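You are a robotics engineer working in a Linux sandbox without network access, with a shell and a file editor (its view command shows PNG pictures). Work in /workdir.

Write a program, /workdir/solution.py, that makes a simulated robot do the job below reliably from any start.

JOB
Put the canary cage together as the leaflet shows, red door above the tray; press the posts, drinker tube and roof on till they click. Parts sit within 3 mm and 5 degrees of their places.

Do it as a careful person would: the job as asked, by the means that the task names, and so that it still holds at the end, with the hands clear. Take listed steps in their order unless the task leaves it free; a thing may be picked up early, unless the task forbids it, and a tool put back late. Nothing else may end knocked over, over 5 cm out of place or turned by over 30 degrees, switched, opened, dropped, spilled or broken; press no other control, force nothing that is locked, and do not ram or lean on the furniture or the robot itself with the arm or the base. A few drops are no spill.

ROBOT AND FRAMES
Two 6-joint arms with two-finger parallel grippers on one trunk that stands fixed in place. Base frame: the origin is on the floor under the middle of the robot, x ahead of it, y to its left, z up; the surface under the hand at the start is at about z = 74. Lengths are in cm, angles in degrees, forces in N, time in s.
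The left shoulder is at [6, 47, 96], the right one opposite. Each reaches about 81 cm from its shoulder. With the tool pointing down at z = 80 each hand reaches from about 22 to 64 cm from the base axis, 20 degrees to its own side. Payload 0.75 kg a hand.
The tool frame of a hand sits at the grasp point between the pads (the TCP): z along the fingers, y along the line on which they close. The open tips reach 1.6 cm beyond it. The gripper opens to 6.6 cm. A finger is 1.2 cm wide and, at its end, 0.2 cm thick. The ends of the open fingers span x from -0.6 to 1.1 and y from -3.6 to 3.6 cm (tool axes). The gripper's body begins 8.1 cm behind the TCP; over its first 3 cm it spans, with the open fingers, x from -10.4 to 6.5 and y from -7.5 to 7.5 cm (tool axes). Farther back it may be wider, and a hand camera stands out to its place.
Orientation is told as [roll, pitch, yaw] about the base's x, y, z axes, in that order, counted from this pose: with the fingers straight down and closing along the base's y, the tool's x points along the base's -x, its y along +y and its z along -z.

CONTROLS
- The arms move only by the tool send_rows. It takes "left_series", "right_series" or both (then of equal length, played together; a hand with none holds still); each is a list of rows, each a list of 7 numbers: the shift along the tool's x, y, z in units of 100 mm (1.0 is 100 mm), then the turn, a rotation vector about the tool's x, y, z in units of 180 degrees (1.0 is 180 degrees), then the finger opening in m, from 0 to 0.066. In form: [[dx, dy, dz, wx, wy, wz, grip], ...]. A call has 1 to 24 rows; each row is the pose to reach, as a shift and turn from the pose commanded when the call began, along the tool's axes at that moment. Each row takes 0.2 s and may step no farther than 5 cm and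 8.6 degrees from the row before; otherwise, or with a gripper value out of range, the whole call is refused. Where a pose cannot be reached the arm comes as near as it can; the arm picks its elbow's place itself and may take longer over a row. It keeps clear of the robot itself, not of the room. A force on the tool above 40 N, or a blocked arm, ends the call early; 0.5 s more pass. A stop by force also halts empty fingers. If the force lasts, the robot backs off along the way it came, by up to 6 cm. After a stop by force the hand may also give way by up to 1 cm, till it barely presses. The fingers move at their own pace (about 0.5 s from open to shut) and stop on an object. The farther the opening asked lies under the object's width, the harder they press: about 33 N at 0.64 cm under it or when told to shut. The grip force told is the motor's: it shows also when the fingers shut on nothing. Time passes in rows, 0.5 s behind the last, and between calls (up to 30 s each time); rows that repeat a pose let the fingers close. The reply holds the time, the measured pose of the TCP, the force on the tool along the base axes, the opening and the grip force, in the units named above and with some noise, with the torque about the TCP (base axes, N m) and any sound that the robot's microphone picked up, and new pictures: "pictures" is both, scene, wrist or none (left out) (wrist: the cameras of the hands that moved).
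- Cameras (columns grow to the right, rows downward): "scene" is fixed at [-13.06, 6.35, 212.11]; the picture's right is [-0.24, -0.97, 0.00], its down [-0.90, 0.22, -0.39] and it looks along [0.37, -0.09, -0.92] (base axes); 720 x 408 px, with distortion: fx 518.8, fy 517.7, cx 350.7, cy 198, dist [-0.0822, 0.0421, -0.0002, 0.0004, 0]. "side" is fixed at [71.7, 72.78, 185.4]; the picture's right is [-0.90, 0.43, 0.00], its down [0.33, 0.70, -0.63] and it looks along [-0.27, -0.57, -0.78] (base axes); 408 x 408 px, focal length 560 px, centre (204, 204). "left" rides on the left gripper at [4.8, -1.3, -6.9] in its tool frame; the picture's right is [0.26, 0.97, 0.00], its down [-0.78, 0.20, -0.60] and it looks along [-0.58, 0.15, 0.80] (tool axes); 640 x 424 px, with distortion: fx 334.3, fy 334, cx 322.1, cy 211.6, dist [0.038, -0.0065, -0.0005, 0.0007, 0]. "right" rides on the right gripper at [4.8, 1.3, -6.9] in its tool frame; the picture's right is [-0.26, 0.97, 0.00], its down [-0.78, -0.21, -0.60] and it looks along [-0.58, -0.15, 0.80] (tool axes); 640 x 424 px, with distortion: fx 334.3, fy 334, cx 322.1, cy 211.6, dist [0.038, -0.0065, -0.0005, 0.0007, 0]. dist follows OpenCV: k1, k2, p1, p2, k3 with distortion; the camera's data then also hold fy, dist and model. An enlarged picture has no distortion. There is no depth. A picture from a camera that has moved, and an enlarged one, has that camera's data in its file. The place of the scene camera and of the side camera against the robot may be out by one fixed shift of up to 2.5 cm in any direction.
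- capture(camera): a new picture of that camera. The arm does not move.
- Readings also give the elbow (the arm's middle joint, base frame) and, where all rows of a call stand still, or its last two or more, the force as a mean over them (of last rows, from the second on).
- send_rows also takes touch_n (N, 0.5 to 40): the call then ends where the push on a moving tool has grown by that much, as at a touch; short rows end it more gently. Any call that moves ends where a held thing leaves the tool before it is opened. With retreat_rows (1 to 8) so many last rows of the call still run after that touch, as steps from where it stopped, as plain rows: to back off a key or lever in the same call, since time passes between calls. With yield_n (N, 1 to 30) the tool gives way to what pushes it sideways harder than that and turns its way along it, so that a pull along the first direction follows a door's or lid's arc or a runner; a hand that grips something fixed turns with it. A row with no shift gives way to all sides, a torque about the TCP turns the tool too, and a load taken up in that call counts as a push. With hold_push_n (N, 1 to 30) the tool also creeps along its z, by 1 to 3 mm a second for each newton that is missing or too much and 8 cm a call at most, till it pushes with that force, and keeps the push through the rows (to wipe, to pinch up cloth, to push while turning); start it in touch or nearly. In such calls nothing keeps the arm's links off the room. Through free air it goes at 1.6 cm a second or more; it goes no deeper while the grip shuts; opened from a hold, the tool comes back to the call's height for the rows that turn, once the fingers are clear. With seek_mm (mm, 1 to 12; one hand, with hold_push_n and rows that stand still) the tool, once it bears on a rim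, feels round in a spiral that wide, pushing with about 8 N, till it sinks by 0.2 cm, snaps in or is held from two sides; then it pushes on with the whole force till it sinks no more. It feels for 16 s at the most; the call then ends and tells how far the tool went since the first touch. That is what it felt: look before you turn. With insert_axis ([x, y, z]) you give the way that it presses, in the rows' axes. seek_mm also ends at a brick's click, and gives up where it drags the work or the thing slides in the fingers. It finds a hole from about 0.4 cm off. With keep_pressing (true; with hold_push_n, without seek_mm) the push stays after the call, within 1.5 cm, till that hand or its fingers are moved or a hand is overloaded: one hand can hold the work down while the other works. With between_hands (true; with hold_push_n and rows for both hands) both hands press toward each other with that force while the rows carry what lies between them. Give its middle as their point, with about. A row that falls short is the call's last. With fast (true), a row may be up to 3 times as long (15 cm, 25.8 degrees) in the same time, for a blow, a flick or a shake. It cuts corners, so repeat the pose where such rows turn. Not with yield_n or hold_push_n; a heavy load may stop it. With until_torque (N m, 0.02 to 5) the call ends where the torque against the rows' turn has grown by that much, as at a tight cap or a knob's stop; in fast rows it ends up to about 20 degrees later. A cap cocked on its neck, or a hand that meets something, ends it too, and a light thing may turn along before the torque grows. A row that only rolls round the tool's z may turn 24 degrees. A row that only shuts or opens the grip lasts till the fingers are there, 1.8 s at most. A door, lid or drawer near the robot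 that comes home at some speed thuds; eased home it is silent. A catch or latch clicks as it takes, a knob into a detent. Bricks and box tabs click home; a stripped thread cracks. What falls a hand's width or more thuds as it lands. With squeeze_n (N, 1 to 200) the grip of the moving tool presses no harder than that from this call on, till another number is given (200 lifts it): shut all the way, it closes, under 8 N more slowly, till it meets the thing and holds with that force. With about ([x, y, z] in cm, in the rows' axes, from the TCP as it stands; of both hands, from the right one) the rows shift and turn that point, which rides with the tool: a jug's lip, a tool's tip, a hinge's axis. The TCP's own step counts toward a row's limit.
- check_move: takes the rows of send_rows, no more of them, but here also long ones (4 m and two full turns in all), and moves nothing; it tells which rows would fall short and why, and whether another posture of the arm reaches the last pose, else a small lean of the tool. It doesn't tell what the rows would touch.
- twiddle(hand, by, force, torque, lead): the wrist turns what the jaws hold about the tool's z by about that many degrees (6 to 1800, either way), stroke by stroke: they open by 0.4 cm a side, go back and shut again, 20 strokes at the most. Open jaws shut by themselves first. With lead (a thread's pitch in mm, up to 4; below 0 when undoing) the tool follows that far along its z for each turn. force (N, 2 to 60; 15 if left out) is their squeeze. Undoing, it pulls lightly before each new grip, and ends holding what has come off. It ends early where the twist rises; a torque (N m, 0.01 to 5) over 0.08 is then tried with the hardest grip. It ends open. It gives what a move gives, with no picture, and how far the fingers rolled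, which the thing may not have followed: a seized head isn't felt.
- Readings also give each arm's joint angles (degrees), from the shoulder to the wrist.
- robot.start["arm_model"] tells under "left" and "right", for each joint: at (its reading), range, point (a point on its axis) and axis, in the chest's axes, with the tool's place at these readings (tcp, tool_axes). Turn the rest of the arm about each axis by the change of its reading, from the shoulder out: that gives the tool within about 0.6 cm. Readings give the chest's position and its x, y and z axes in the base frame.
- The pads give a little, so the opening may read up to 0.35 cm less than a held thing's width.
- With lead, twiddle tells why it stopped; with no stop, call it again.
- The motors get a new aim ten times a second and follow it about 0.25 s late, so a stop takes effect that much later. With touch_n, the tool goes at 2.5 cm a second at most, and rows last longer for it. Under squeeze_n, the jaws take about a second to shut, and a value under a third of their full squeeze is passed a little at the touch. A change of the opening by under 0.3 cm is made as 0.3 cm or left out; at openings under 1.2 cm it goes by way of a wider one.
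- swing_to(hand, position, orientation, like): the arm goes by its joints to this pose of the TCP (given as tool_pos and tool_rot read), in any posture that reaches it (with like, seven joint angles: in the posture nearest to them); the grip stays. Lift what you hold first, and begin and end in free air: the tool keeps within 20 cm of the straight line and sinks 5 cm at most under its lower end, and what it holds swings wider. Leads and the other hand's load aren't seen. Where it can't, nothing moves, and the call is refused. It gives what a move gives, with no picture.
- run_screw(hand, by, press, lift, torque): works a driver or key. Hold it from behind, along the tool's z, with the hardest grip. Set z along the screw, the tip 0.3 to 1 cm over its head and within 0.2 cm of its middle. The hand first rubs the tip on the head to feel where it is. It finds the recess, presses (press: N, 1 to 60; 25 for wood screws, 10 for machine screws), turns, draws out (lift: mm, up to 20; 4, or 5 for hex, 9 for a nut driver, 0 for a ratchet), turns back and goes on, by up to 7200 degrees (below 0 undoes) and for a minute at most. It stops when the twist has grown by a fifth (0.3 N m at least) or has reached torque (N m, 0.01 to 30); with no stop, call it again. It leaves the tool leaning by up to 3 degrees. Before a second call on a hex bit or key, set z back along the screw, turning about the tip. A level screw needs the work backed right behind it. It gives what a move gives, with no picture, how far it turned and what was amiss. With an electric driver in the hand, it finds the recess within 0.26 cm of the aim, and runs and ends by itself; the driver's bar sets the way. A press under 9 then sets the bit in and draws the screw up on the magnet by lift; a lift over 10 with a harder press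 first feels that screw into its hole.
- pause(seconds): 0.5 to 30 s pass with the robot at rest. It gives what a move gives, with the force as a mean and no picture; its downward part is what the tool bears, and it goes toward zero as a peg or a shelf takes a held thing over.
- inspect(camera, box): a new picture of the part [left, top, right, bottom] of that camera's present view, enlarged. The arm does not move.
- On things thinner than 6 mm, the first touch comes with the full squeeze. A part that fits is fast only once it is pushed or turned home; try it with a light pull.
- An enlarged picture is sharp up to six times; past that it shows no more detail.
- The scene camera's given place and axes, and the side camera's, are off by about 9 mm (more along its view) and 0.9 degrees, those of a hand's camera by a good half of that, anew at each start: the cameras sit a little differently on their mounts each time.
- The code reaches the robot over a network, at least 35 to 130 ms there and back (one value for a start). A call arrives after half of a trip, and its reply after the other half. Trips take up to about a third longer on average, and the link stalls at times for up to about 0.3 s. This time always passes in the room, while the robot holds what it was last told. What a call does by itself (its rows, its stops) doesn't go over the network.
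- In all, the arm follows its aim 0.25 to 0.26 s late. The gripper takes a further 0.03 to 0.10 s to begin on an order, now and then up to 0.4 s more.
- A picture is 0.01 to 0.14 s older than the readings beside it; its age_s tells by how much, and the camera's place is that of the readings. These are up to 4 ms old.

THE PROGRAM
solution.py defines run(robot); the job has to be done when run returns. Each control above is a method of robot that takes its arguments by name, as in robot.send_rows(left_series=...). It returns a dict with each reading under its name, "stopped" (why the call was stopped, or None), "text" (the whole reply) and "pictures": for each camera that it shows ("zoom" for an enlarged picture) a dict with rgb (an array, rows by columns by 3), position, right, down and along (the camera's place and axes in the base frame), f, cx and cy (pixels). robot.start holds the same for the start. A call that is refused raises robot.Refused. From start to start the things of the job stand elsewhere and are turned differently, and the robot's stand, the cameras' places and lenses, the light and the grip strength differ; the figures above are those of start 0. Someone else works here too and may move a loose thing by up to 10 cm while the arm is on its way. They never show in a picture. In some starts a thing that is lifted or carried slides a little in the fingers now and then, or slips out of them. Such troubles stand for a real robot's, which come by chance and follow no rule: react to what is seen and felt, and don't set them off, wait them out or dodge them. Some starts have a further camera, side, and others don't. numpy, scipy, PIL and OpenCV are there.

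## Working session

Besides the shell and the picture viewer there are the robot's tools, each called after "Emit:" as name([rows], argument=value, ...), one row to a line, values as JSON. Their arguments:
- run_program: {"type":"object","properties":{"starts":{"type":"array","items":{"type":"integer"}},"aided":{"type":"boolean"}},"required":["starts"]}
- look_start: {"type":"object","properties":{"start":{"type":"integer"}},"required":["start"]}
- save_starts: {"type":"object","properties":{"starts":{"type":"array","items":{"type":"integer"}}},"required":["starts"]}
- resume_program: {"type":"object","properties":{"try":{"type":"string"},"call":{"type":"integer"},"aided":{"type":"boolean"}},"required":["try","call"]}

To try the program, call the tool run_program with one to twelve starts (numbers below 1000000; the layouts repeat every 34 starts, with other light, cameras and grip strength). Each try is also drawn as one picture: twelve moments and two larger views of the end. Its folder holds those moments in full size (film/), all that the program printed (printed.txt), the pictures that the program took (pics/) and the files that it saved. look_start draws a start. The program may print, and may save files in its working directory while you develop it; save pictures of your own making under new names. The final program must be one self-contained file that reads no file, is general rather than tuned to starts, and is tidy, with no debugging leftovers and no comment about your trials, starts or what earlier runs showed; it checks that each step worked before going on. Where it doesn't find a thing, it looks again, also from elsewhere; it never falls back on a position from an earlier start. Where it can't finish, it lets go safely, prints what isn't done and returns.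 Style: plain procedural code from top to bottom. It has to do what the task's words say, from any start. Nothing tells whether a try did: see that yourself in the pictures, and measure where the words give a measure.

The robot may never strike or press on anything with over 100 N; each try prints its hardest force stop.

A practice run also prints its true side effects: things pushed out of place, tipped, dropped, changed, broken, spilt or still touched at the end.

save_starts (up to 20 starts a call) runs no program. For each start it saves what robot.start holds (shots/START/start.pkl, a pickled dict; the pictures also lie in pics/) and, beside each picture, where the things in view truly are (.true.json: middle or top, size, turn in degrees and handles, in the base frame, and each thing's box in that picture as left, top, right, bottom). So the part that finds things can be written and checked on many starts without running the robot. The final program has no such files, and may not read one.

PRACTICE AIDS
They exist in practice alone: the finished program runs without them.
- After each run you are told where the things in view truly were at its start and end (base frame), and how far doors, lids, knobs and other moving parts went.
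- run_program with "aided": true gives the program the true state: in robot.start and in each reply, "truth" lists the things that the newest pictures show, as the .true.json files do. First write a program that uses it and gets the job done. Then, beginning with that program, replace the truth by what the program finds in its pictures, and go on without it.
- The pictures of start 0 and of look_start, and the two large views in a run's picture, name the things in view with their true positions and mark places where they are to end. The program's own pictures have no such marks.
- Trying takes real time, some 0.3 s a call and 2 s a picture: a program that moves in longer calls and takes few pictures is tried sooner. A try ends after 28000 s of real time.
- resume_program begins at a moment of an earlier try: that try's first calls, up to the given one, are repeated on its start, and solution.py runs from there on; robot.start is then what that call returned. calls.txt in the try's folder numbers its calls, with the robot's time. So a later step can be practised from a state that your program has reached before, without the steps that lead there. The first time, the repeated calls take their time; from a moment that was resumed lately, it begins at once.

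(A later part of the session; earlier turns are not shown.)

```bash
cd /workdir/dev; cat src/l_seat.py
```

```text
# ---------------------------------------------------------------- seating a part
# A job names a part, its hand, its seat on a host (mostly the base) and the ground, which is the host or what the
# host sits on. A step is a pose against that seat.

# The points of a part that have to meet their place, how much each axis of the seat matters, and how closely (cm).
FITS = {"grille": ([(x, y, 0) for x in (-8.9, 8.9) for y in (-5.1, 5.1)], (1, 1, 0.5), 0.13),
        "tray": ([(-8.3, 7.4, 0.7), (8.3, 7.4, 0.7)], (0.8, 0.3, 1), 0.1), "post": ([(0, 0, -1.7)], (1, 1, 0.4), 0.06),
        "clip panel": ([(-9.5, 0, 0), (9.5, 0, 0)], (1, 1, 0.3), 0.1), "door panel": ([(-9.5, 0, 0), (9.5, 0, 0)], (1, 1, 0.3), 0.1),
        "end panel": ([(-5.5, 0, 0), (5.5, 0, 0)], (1, 1, 0.3), 0.1), "perch": ([(0, -5.6, 0), (0, 5.6, 0)], (0.6, 1, 0.4), 0.1),
        "cuttlebone": ([(0, 0, -3.5)], (0.6, 1, 0.4), 0.1), "foot": ([(0, 2.1, 1.6), (0, 3.8, 3)], (1, 1, 0.6), 0.08),
        "feeder": ([(-1.6, 1.7, 3), (1.6, 1.7, 3)], (1, 1, 0.5), 0.09), "tube": ([(0, 0, 0)], (1, 1, 0.4), 0.06),
        "roof": ([(x, y, 0) for x in (-10, 10) for y in (-6, 6)], (1, 1, 0.4), 0.08)}


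def seat_of(job):
    return pose_of(job.host) @ job.seat


def tool_for(job, step):
    return seat_of(job) @ step @ job.twin @ inv(things[job.name]["pose"])


def step_of(job):
    return inv(seat_of(job)) @ pose_of(job.name) @ inv(job.twin)


def lead(job, step, pace=1.0, free=False):
    """Takes the part to a step. Gives how far from it the part's tips stay, along the seat's axes."""
    if not slide(job.hand, tool_for(job, step), pace, free=free):
        raise Trouble(f"the {job.kind} was stopped")
    tips = FITS[job.kind][0]
    miss = (apply(step_of(job), tips) - apply(step, tips)).mean(0)
    log("  lead", step[:3, 3], "miss", miss, "force", arms[job.hand]["force"], "width", arms[job.hand]["width"], true_error(job.name))
    return miss


def see_held(job):
    """Sees how the held part lies against its host, and gives whether it showed."""
    tips, weights, tolerance = FITS[job.kind]
    spots = apply(pose_of(job.name) @ inv(job.twin), tips)
    radius = norm(spots - spots.mean(0), axis=1).max() * 0.7 + 5
    axes = np.diag(weights) @ seat_of(job)[:3, :3].T
    seen = measure([job.name, job.host, job.ground], job.host, spots, radius, tolerance, [OTHER[job.hand]], axes, 5)
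    for name in (job.name, job.ground):
        if seen[name].count(False) > 1 and True not in seen[name]:
            raise Astray(name)
    return True in seen[job.name]


def doubt_hold(job):
    """Allows for the part having slid in the fingers, which is mostly downwards."""
    loosen(job.name, (0.1, 0.1, 0.5), 0)
    loosen(job.name, 0, (0.3, 1.5, 0.3), inv(things[job.name]["pose"]))


def line_up(job, step):
    """Brings the held part closely to a step."""
    tips, weights, tolerance = FITS[job.kind]
    glance(job.hand, job.name)
    see_held(job)
    lead(job, step, free=True)
    settle(job.hand, tool_for(job, step), 1.2 * tolerance, apply(things[job.name]["pose"] @ inv(job.twin), tips),
           np.diag(weights) @ seat_of(job)[:3, :3].T)


def clicked():
    return "snap" in state.heard or "click" in state.heard


def press_home(job):
    """Presses the part straight down, harder each time, till it clicks; what slides in the fingers is followed up."""
    for _ in range(2):
        aside = np.zeros(3)
        for force in (14, 21, 27, 33):
            path = line_to(job.hand, tool_for(job, shift(*aside)), 0.4)
            give = give_for(job.hand, np.array([0, 0, -force]), seat_of(job)[:3, 3])
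            done = follow(job.hand, path + path[-1:] * 2, False, give, 2)
            log("  press", force, step_of(job)[:3, 3], "force", arms[job.hand]["force"], state.heard)
            aside[:2] = np.clip(aside[:2] - 0.6 * apply(step_of(job), FITS[job.kind][0]).mean(0)[:2], -0.3, 0.3)
            if clicked() and (job.kind != "roof" or force > 30) or not done:
                break
        follow(job.hand, [joints_now(job.hand)] * 2, False)
        if clicked():
            return
        loosen(job.name, 0.4, 3)
        see_held(job)
    raise Trouble(f"the {job.kind} does not click")


def enter(job, above, inside):
    """Lines the part up over an opening and lowers it in; where it meets the rim, it goes up and looks again."""
    for _ in range(4):
        line_up(job, above)
        if lead(job, inside, 0.3)[2] < 0.45 or job.kind == "post" and clicked():
            return
        lead(job, shift(z=1) @ above)
        doubt_hold(job)
        loosen(job.ground, (0.15, 0.15, 0), (0, 0, 0.6))
    raise Trouble(f"the {job.kind} does not go in")


def lay_grille(job):
    """The grille goes down tilted, one corner first and into the base's corner; the walls then guide its edges."""
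    enter(job, job.way[1], job.way[2])
    loosen("base", (0.3, 0.3, 0), (0, 0, 1))
    lead(job, shift(*step_of(job)[:2, 3], -0.1), 0.4)


def start_tray(job):
    lead(job, shift(0, -13.6, 0.9), free=True)
    line_up(job, shift(0, -13.1, 0.17))
    lead(job, shift(0, -11, 0.15), 0.4)
    lead(job, shift(0, -8.2, -0.15), 0.6)


def push(name, ways):
    """Pushes a part with shut fingers along the best of some ways, and draws the hand back."""
    _, hand, way = best_push(name, ways)
    if hand is None:
        raise Trouble(f"the {name} can't be pushed home")
    way = inv(pose_of("base")) @ way
    reserve(hand, pose_of("base") @ way)
    arms[hand]["grip"] = 0.0
    go_to(hand, pose_of("base") @ way[0])
    sight(take_picture(hand), "base")
    slide(hand, pose_of("base") @ way[1], 1.0)
    measure(["base"], hand, [(pose_of("base") @ way[2])[:3, 3]], 12, 0.12, (), pose_of("base")[:3, 1:3].T, 2)
    settle(hand, pose_of("base") @ way[1], 0.15, tries=2)
    slide(hand, pose_of("base") @ way[2], 0.5, free=False)
    log("pushed", name, (inv(pose_of("base")) @ pose_of(hand) - way[2])[:3, 3], arms[hand]["force"])
    for back in ((0, -1.2, 0.4), (0, -2.5, 5)):
        slide(hand, pose_of("base") @ shift(*back) @ way[2], 1.0, free=False)
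    arms[hand]["needs"] = []
    loosen("base", (0.3, 0.4, 0), (0, 0, 1.5))


def tray_out():
    """Sees how far the tray stands out of its place: about where it is thought to be, or else all along its slot."""
    home = SEATS["tray"][0]
    for pose, within in ((things["tray"]["pose"], 0.8), (home @ shift(y=-4), 3)):
        put_thing("tray", "base", pose, spread((0.1, within, 0.06), 0.4))
        knob, along = apply(pose_of("tray"), [(0, -6.4, 1)]), pose_of("base")[:3, 1:2].T
        if True in measure(["tray", "base"], "base", knob, 10 + within, 0.07, HANDS, along)["tray"]:
            log("tray out", home[1, 3] - things["tray"]["pose"][1, 3], true_error("tray"))
            return home[1, 3] - things["tray"]["pose"][1, 3]
    raise Astray("tray")


def close_tray():
    """Pushes the tray in by its knob, till the base gives way a little, and looks whether it is home."""
    for _ in range(4):
        out = tray_out()
        if out < 0.17:
            return
        push("tray", tray_pushes(pose_of("base"), out))
        put_thing("tray", "base", SEATS["tray"][0], spread(0.2, 0.4))
    raise Trouble("the tray is not home")


def right_cuttlebone():
    """The cuttlebone is let go leaning; a push on its top, as far as the wires, stands it upright."""
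    push("cuttlebone", pushes(pose_of("base"), [(0, 1.8, 21), (0, 3, 14.9), (0, 5, 14.9)]))


def set_post(job):
    enter(job, shift(z=2.1), shift(z=0.8))
    if not clicked():
        press_home(job)


def slide_panel(job):
    """Slides a panel down between its posts. Where it stops short, it binds or has slid in the fingers."""
    enter(job, shift(z=15.6), shift(z=12.8))
    for depth in (0.2, 0.5, 0.8):
        high = lead(job, shift(z=-depth), 1.0)[2] - depth
        if high < 0.25:
            return
        lead(job, shift(z=high + 1))
        doubt_hold(job)
        see_held(job)
    raise Trouble(f"the {job.kind} does not slide down")


def lower_into_cage(job):
    line_up(job, job.way[0])
    for step in job.way[1:-2]:
        lead(job, step, 1.0, free=True)
    line_up(job, job.way[-2])
    lead(job, job.way[-1], 0.4)


def centre(hand, name, seat):
    """Moves a held part that hangs in a window sideways, to the window's middle; where it sticks, it is led farther."""
    axis, step = (pose_of("base") @ seat)[:3, 0], 0.0
    measure([name, "base"], "base", [centre_of(name)], 7, 0.05, [OTHER[hand]], axis[None], 3)
    for _ in range(6):
        off = (centre_of(name) - (pose_of("base") @ seat)[:3, 3]) @ axis
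        log("  centre", name, "%.2f" % off, true_error(name))
        if abs(off) < 0.06:
            return
        step = np.clip(off + 0.5 * step * (step * off > 0), -0.45, 0.45)
        slide(hand, shift(*-step * axis) @ pose_of(hand), 0.3, free=False)


def hang(job):
    """The part goes in till it meets the panel, and down along it. A look shows whether its hook is behind the sill."""
    tips = FITS[job.kind][0]
    for more in (0.25, 0.35, 0.5):
        line_up(job, job.way[0])
        lead(job, shift(y=more) @ job.way[1], 0.4)
        lead(job, shift(0, more - 0.1, 0.05), 0.3)
        loosen(job.name, 0.12, (4, 1, 2), shift(*middle_of(SHAPES[job.kind])))
        loosen("base", (more, more, 0), (0, 0, 1))
        seen = see_held(job)
        miss = (apply(step_of(job), tips) - tips).mean(0)
        log("  hung", seen, miss, true_error(job.name))
        if seen and miss[1] > -0.35 and miss[2] < 0.45:
            return centre(job.hand, job.name, job.seat)
        withdraw(job)
    raise Trouble(f"the {job.kind} does not hook on")


def press_tube(job):
    """The press shifts the foot in its window, so the tube then brings it back to the middle."""
    enter(job, shift(z=1.2), shift(z=0.3))
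    press_home(job)
    put_thing("foot", job.hand, inv(pose_of(job.hand)) @ pose_of("foot"), spread(0.2, 2))
    try:
        slide(job.hand, shift(z=0.3) @ pose_of(job.hand), 0.3, free=False)
        centre(job.hand, "foot", SEATS["foot"][0])
    finally:
        put_thing("foot", "base", SEATS["foot"][0], spread(0.2, 2))


def press_roof(job):
    enter(job, shift(z=1.5), shift(z=0.4))
    press_home(job)


SEATING = {"grille": lay_grille, "tray": start_tray, "post": set_post, "clip panel": slide_panel, "door panel": slide_panel,
           "end panel": slide_panel, "perch": lower_into_cage, "cuttlebone": lower_into_cage, "foot": hang, "feeder": hang,
           "tube": press_tube, "roof": press_roof}


def is_seated(job):
    """Looks whether a part that has been let go sits in its place; if it seems not to, takes a closer look."""
    corners = SHAPES[job.kind]["corners"]
    for tolerance in (0.16, 0.08):
        spots = apply(pose_of(job.name), [corners.min(0), corners.max(0)])
        seen = measure([job.name, job.host, "base"], job.host, spots, size_of(job.name) + 1, tolerance, HANDS)[job.name]
        off = norm(apply(step_of(job), corners) - corners, axis=1).max()
        log("seated?", job.name, seen, "off %.2f" % off, untwist(step_of(job)) * [1, 1, 1, 57, 57, 57], true_error(job.name))
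        if True in seen and off < 0.6:
            return True
        loosen(job.name, 0.4, 3, shift(*middle_of(SHAPES[job.kind])))
    return False


def withdraw(job):
    """Takes the held part back from where it is to the start of its way."""
    for step in job.way[::-1]:
        if norm(step[:3, 3]) > norm(step_of(job)[:3, 3]) + 0.3:
            slide(job.hand, tool_for(job, step), 1.0, free=False)


def bring(name, host, seat, ways):
    """Fetches a part and takes it to the start of one of the ways to its seat. Gives the job."""
    routes = routes_to(kind_of(name), seat, ways)
    begun = [np.less(gap(pose_of(host) @ route[-1], pose_of(name)), (4, 20)).all() for route in routes]
    hand, route = fetch(name, routes[begun] if any(begun) else routes, host)
    twin = inv(seat @ ways[0][-1]) @ route[-1]
    job = SimpleNamespace(name=name, kind=kind_of(name), hand=hand, host=host, ground=things[host]["parent"] or host,
                          seat=seat, twin=twin, way=inv(seat) @ route @ inv(twin))
    checkpoint("held " + name)
    reserve(hand, [tool_for(job, step) for step in job.way])
    if any(begun):
        withdraw(job)
    go_to(hand, tool_for(job, job.way[0]))
    return job


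def place(job, seating):
    """Seats the held part and lets go of it; after a mishap, the part is drawn back instead."""
    doubt_hold(job)
    loosen(job.ground, (0.05, 0.05, 0), (0, 0, 0.2))
    sight(take_picture(job.hand), job.ground)
    state.heard = ""
    try:
        seating(job)
    except Trouble:
        if not has_lost(job.hand):
            withdraw(job)
        raise
    loosen(job.ground, (0.15, 0.15, 0), (0, 0, 0.6))
    last = job.way[-1] if job.kind == "tray" else shift()
    put_thing(job.name, job.host, job.seat @ last @ job.twin, spread(0.25, 2, shift(*middle_of(SHAPES[job.kind]))))
    let_go(job.hand, job.name)


def fit(name, seat):
    """Puts a part in its place on the cage. A click shows that it is home, or else a look."""
    kind = kind_of(name)
    job = bring(name, "foot" if kind == "tube" else "base", seat, WAYS[kind])
    place(job, SEATING[kind])
    if kind == "cuttlebone":
        right_cuttlebone()
    if not (tray_out() < 10.5 if kind == "tray" else kind in ("post", "tube", "roof") or is_seated(job)):
        raise Trouble(f"the {kind} is not in its place")
    state.seated[name] = seat @ job.twin
    if kind == "post" or "panel" in kind:
        things["base"]["shape"] = SHAPES["base"] = combine(SHAPES["base"], SHAPES[kind], seat @ job.twin)
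        forget(name)


def set_aside(name):
    """Puts a part out of the way. Those that don't stand well on the table go into a rack."""
    if name not in HOMES:
        return fetch(name, None)
    try:
        job = bring(name, *HOMES[name], WAYS["post"])
    except OutOfReach:
        return fetch(name, None)
    place(job, lambda job: enter(job, shift(z=2.7), shift()))
    loosen(name, 0, (5, 0, 0), shift(z=-2 * (name == "cuttlebone")))
    return glance(job.hand, name)
```

```bash
cd /workdir/dev; cat plan.py; cat why.py | head -40; ls ../runs/038_start149/cp ../runs/038_start149; cat dv.py
```

```text
from dry import *
def draw(extra=(),f='o.png'):
    S=8;im=np.full((80*S,130*S,3),255,'u1');P=lambda p:(int((65-p[1])*S),int((80-p[0])*S))
    for p in PLAN[::3,::3].reshape(-1,3)[(state.table[::3,::3]>0).ravel()]: cv2.circle(im,P(p),0,(200,220,240))
    cv2.line(im,P((DECK_EDGE,65)),P((DECK_EDGE,-65)),(0,0,0))
    for n,t in things.items():
        if t['shape']:
            for p in apply(pose_of(n),t['shape']['fine']): cv2.circle(im,P(p),0,(90,90,90))
            if t['parent'] is None: cv2.putText(im,n,P(centre_of(n)),0,.45,(0,0,255))
    for p in state.clutter: cv2.circle(im,P(p),1,(0,150,0))
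    for e in extra:
        for p in e: cv2.circle(im,P(p),1,(255,0,0))
    for x in range(10,80,10): cv2.putText(im,str(x),P((x,64)),0,.4,(0,0,0))
    for y in range(-60,61,10): cv2.putText(im,str(y),P((2,y)),0,.4,(0,0,0))
    cv2.imwrite(f,im)
"why.py state kind: what the planner has for a kind"
from dry import *
def why(name,routes):
    every=grasps_of(kind_of(name))
    for h in HANDS:
        H=holds_on(h,name);P=pose_of(name);G=np.array([g[1] for g in every])
        reach=(way_strain(h,np.stack([P@G,lift_of(name,P)@G],1))<np.inf).sum()
        S=seatings(h,name,routes,every,24);D=seatings(h,name,routes,H)
        print(name,P[:3,3],h,'reach',reach,'holds',len(H),H and round(H[0][0],1),'seat grasps',len(S),S and round(S[0][0],1),'direct',D and round(D[0][0],1))
if __name__=='__main__':
    restore(sys.argv[1]);state.robot=Fake();kind=sys.argv[2]
    taken=[things[n]['pose'][:3,3] for n in things if kind_of(n)==kind and things[n]['parent']=='base']
    for seat in SEATS[kind]:
        if any(norm(seat[:3,3]-p)<3 for p in taken): continue
        print('seat',(pose_of('base')@seat)[:3,3])
        for n in things:
            if kind_of(n)==kind and things[n]['parent']!='base': why(n,pose_of('base')@routes_to(kind,seat))
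../runs/038_start149:
calls.txt
cp
fail.pkl
film
film.png
out.txt
ov
pics
printed.txt
solution.py
st

../runs/038_start149/cp:
00089.8_s1.pkl
00109.1_heldgrille.pkl
00126.1_s2.pkl
00177.4_trouble.pkl
00192.9_trouble.pkl
00205.2_trouble.pkl
00223.0_trouble.pkl
00241.8_trouble.pkl
"""dev helpers on top of the source parts"""
import sys,glob,pickle,json,time,os
sys.path.insert(0,'/workdir/dev')
import numpy as np
DEV=dict(n=0,truth=None,show=True,shots=[])
def log(*a): print(('%6.1f'%DEV.get('t',0)),*a)
def show(pic,name,shape,pose,others,share):
    if not DEV['show']: return
    DEV['n']+=1;os.makedirs('ov',exist_ok=True)
    im=overlay(pic,[(shape,pose)],others);cv2.putText(im,'%s %.2f t%.0f'%(name,share,DEV.get('t',0)),(3,im.shape[0]-6),0,.5,(0,0,255),1)
    cv2.imwrite('ov/%03d.jpg'%DEV['n'],im)
for _f in sorted(glob.glob('/workdir/dev/src/[a-z]_*.py')):
    exec(compile(open(_f).read(),_f,'exec'),globals())
np.set_printoptions(precision=2,suppress=True,linewidth=170)
_note=note
def note(reply):
    DEV['t']=reply.get('t',DEV.get('t',0))
    if reply.get('truth'): DEV['truth']=reply['truth']
    DEV['reply']=reply
    return _note(reply)
def overlay(pic,bodies,others=(),sc=1.0,crop=None,gain=1):
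    im=np.clip(pic['rgb'][:,:,::-1]*gain,0,255).astype('u1').copy()
    if sc!=1: im=cv2.resize(im,None,fx=sc,fy=sc,interpolation=cv2.INTER_CUBIC)
    for k,(shape,pose) in enumerate(bodies):
        m=edge_marks(pic,shape,pose,list(others)+[b for j,b in enumerate(bodies) if j!=k],most=1500)
        if not len(m['own']): continue
        px=(project(pic,apply(pose,m['point']))+.5)*sc
        for (u,v),s,c in zip(px,m['same'],m['own']):
            cv2.circle(im,(int(u),int(v)),0 if sc<1.5 else 1,(255,0,255) if s.all() else (0,255,255) if c not in(YELLOW,WHITE,WOOD) else (255,0,0),-1)
    if crop is not None: im=im[int(crop[1]*sc):int(crop[3]*sc),int(crop[0]*sc):int(crop[2]*sc)]
    return im
def sheet(ims,cols,name='/workdir/dev/o.png',labels=None):
    H=max(i.shape[0] for i in ims);W=max(i.shape[1] for i in ims)
    ims=[cv2.copyMakeBorder(i,0,H-i.shape[0],0,W-i.shape[1],0) for i in ims]
    for k,i in enumerate(ims): cv2.putText(i,str(labels[k] if labels else k),(3,14),0,0.5,(0,0,255),1)
    while len(ims)%cols: ims.append(np.zeros_like(ims[0]))
    cv2.imwrite(name,np.vstack([np.hstack(ims[r:r+cols]) for r in range(0,len(ims),cols)]))
def truth_pose(t,z=None):
    return shift(t['centre'][0],t['centre'][1],t['foot_top_z'][0] if z is None else z)@turn('z',t['yaw'])
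def record(camera,focus,radius,tag):
    "a picture kept with the camera's believed pose"
    pic=take_picture(camera,focus,radius);shot=next(iter(DEV['reply']['pictures'].values()))
    DEV['shots'].append(dict(tag=tag,shot=shot,eye=pose_of(camera+' camera'),truth=DEV['truth'],tools={h:pose_of(h) for h in HANDS},widths={h:arms[h]['width'] for h in HANDS}))
    return pic
def fit_dims(build,dims,free,views,pose,spans=(6,4,3,3),cov=None,sig=0.3,eye=(0.06,0.15)):
    """views: [pic, pose of the thing's parent in the camera, extra dims]; fits dims and one pose, and a small error for each view"""
    dims=dict(dims);d0=dict(dims);prior=pose.copy();cov=spread(.5,3) if cov is None else cov;n=len(free)
    loc=[np.eye(4) for v in views]
    for span in spans:
        cache={}
        def get(extra):
            k=tuple(sorted(extra.items()))
            if k not in cache:
                sh=build({**dims,**extra});D=[]
                for f in free:
                    a=build({**dims,**extra,f:dims[f]+0.002})
                    key=lambda s:np.c_[s['point'],s['na']*3,s['nb']*3]
                    key2=lambda s:np.c_[s['point'],s['nb']*3,s['na']*3]
                    tr=cKDTree(np.vstack([key(a),key2(a)]));dd,ii=tr.query(key(sh));ii%=len(a['point'])
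                    d=(a['point'][ii]-sh['point']);d-=sh['along']*np.sum(d*sh['along'],1)[:,None];d[norm(d,axis=1)>0.02]=0
                    D.append(d/0.002)
                cache[k]=sh,D
            return cache[k]
        N=n+6+6*len(views);rows=[];shares=[]
        for i,(pic,par,ex) in enumerate(views):
            sh,D=get(ex);P=par@pose@loc[i]
            m=edge_marks(pic,sh,P,ex.get('others',()) if 0 else pic.get('others',()),most=1000)
            if len(m['own'])<10: shares.append(0);continue
            px,J=slopes(pic,P,m);where,suit=edge_finds(pic,m,px,span)
            A=np.zeros((len(J),N));A[:,n:n+6]=J;A[:,n+6+6*i:n+12+6*i]=J
            for k,d in enumerate(D): A[:,k]=np.sum(J[:,:3]*d[m['index']],1)
            rows.append((A,where,suit,mark_weights(pic,P,m)*8));shares.append((suit*np.exp(-.5*(where/1.5)**2)).max(1).mean())
        A,where,suit,w=(np.concatenate(r) for r in zip(*rows))
        from scipy.linalg import block_diag
        W=block_diag(np.eye(n)/sig**2,inv(cov),*[inv(spread(*eye))]*len(views))
        off=np.r_[[dims[k]-d0[k] for k in free],untwist(inv(prior)@pose),np.concatenate([untwist(l) for l in loc])];x=np.zeros(N)
        for width in np.geomspace(span/2,max(1,span/4),6):
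            miss=where-(A@x)[:,None];vote=suit*np.exp(-.5*(miss/width)**2);vote/=vote.sum(1,keepdims=True)+.15
            H=(A.T*w*vote.sum(1))@A+W;x+=np.linalg.solve(H,A.T@(w*(vote*miss).sum(1))-W@(off+x))
        for k,s in zip(free,x): dims[k]+=s
        pose=pose@twist(x[n:n+6]);loc=[l@twist(x[n+6+6*i:n+12+6*i]) for i,l in enumerate(loc)]
    print(' '.join(f'{k}={dims[k]:.3f}({s:.3f})' for k,s in zip(free,np.sqrt(np.diag(inv(H))))),'shares',np.round(shares,2))
    return dims,pose,[v[1]@pose@l for v,l in zip(views,loc)]
NAMES={'cage base':'base','dirt tray':'tray','floor grille':'grille','seed feeder':'feeder','drinker foot':'foot','corner post':'post'}
def errors(truth,only=None):
    "belief against truth: bbox centres and yaw"
    out=[]
    for t in truth:
        k=NAMES.get(t['name'],t['name']);c=[n for n in things if kind_of(n)==k]
        if only and k not in only: continue
        if not c: out.append(k+' MISSING');continue
        e={n:apply(pose_of(n),(0,0,2.3) if n=='base' else middle_of(SHAPES[kind_of(n)]))-t['centre'] for n in c};n=min(e,key=lambda n:norm(e[n]))
        out.append('%s %.1f,%.1f,%.1f/%.0f'%(n[:4],*e[n],wrap(yaw_of(pose_of(n))-t['yaw'],{'post':90,'grille':180,'cuttlebone':180,'perch':180,'end panel':180}.get(k,360))))
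    return ' '.join(out)
def dump(f='state.pkl'):
    th={n:{**t,'shape':bool(t['shape'])} for n,t in things.items()}
    pickle.dump(dict(things=th,arms=arms,state={k:v for k,v in vars(state).items() if k!='robot'},truth=DEV['truth']),open(f,'wb'))
def restore(f,robot=None):
    D=pickle.load(open(f,'rb'));things.clear();arms.clear();arms.update(D['arms']);vars(state).update(D['state']);state.robot=robot;DEV['truth']=D['truth']
    SHAPES['base']=base_shape()
    for a in arms.values(): a.setdefault('trail',[])
    if 'fallen' not in D['state']: state.fallen=set()
    if 'faint' not in D['state']:
        state.faint,state.rack_home=set(),None
        if hasattr(state,'done'): state.done+=(state.done>10)-(state.done in (2,3))
    for t in D['things'].values(): t['votes']=float(np.ptp(t['votes'])) if np.ndim(t['votes']) else t['votes']
    if 'seated' not in D['state']:
        state.seated={n:t['pose'] for n,t in D['things'].items() if t['parent']=='base'}
        for n,p in state.seated.items():
            k=kind_of(n)
            if k=='post' or 'panel' in k: state.seated[n]=min([s@w for s in SEATS[k] for w in twins_of(k)],key=lambda q:sum(gap(p,q)));D['things'][n]['shape']=False
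    for n,p in state.seated.items():
        if kind_of(n)=='post' or 'panel' in n: SHAPES['base']=combine(SHAPES['base'],SHAPES[kind_of(n)],p)
    things.update({n:{**t,'shape':SHAPES[kind_of(n)] if t['shape'] else None} for n,t in D['things'].items()})
_take_picture=take_picture
def take_picture(camera,focus=None,radius=None):
    pic=_take_picture(camera,focus,radius)
    if DEV['show']:
        os.makedirs('st',exist_ok=True);shot=dict(next(iter(DEV['reply']['pictures'].values())))
        shot['rgb']=cv2.imencode('.jpg',shot['rgb'],[cv2.IMWRITE_JPEG_QUALITY,97,cv2.IMWRITE_JPEG_SAMPLING_FACTOR,cv2.IMWRITE_JPEG_SAMPLING_FACTOR_444])[1]
        state.shot=shot,camera;dump('st/%07.1f.pkl'%DEV['t']);del state.shot
    return pic
def replay(run,t):
    "state and picture nearest to time t"
    F=glob.glob(f'/workdir/runs/{run}*/st/*.pkl');restore(min(F,key=lambda f:abs(float(os.path.basename(f)[:-4])-t)))
    shot,camera=state.shot;DEV['show']=False
    return {**prepare({**shot,'rgb':cv2.imdecode(shot['rgb'],1)}),'camera':camera+' camera'}
def checkpoint(tag):
    os.makedirs('cp',exist_ok=True);r={'t':DEV['t']};state.key=np.r_[r['t'],np.degrees(0),arms['left']['read'],arms['right']['read']]
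    dump('cp/%07.1f_%s.pkl'%(r['t'],tag.replace(' ','')));log('== checkpoint',tag,'cpu %.0f'%time.process_time())
def resume(robot):
    t=robot.start['t'];F=[f for f in glob.glob('/workdir/runs/*/cp/*.pkl') if abs(float(os.path.basename(f).split('_')[0])-t)<1.5]
    def d(f):
        k=pickle.load(open(f,'rb'))['state']['key'];return abs(k[0]-t)+sum(np.abs(k[2+6*i:8+6*i]-solve_joints(h,read_tool(robot.start,h))).max() for i,h in enumerate(HANDS))
    f=min(F,key=d);restore(f,robot);log('resumed',f,d(f));note(robot.start)
def dev_run(robot,until=99):
    import traceback
    sys.stdout=open('out.txt','w',buffering=1)
    if robot.start['t']>0.01: resume(robot)
    else: begin(robot);state.done=0
    try:
        while state.done<min(until,len(STEPS)):
            log('STEP',state.done,STEPS[state.done]);do_step(STEPS[state.done]);state.done+=1;checkpoint('s%d'%state.done)
            if DEV['truth']: log('errors',errors(DEV['truth']))
    except Exception:
        traceback.print_exc(file=sys.stdout);dump('fail.pkl')
def true_error(name):
    "belief minus truth of a part's middle against the base, in the base's axes"
    tr=DEV['reply'].get('truth') or DEV['truth'] or []
    b=[t for t in tr if t['name']=='cage base'];c=[t for t in tr if NAMES.get(t['name'],t['name']).replace('drinker ','').replace('cage ','')==kind_of(name)]
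    if not b or not c: return ''
    B=pose_of('base');mine=centre_of(name)-apply(B,(0,0,2.3));t=min(c,key=lambda t:norm(mine-np.subtract(t['centre'],b[0]['centre'])));e=mine-np.subtract(t['centre'],b[0]['centre'])
    return 'ERR '+str(e@B[:3,:3])+' tilt %d'%t['tilt']
_checkpoint=checkpoint
def checkpoint(tag):
    "a forced slip, for the kinds that drops.json names for this start"
    _checkpoint(tag)
    if 'drops' not in DEV: DEV['drops']=list(json.load(open('/workdir/dev/drops.json')).get(os.getcwd().split('start')[-1],[]))
    if tag.startswith('held ') and kind_of(tag[5:]) in DEV['drops']:
        name=tag[5:];DEV['drops'].remove(kind_of(name));hand=holder_of(name)
        if pose_of(hand)[2,3]>TABLE+22: return
        log('FORCED DROP',name);slide(hand,shift(0.4,0.3,1.5)@pose_of(hand));set_grip(hand,arms[hand]['span']+1,2);set_grip(hand,0,3)
_checkpoint2=checkpoint
def checkpoint(tag):
    "'~' fakes an unseen slide of every held part; '^kind' sets that part aside once"
    _checkpoint2(tag)
    if not tag.startswith('held '): return
    name=tag[5:]
    if '^'+kind_of(name) in DEV['drops']:
        DEV['drops'].remove('^'+kind_of(name));log('FORCED ASIDE',name);set_aside(name);raise Trouble('forced')
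    if '~' in DEV['drops'] and name not in DEV.setdefault('faked',[]):
        DEV['faked'].append(name);r=np.random.default_rng(len(DEV['faked']));up=r.uniform(.5,1.1);T=things[name];R=pose_of(name)[:3,:3]
        T['pose']=turn('y',r.normal()*2)@T['pose']@shift(*R.T@[0,0,up]);log('FAKE SLIDE',name,'%.2f'%up)
```

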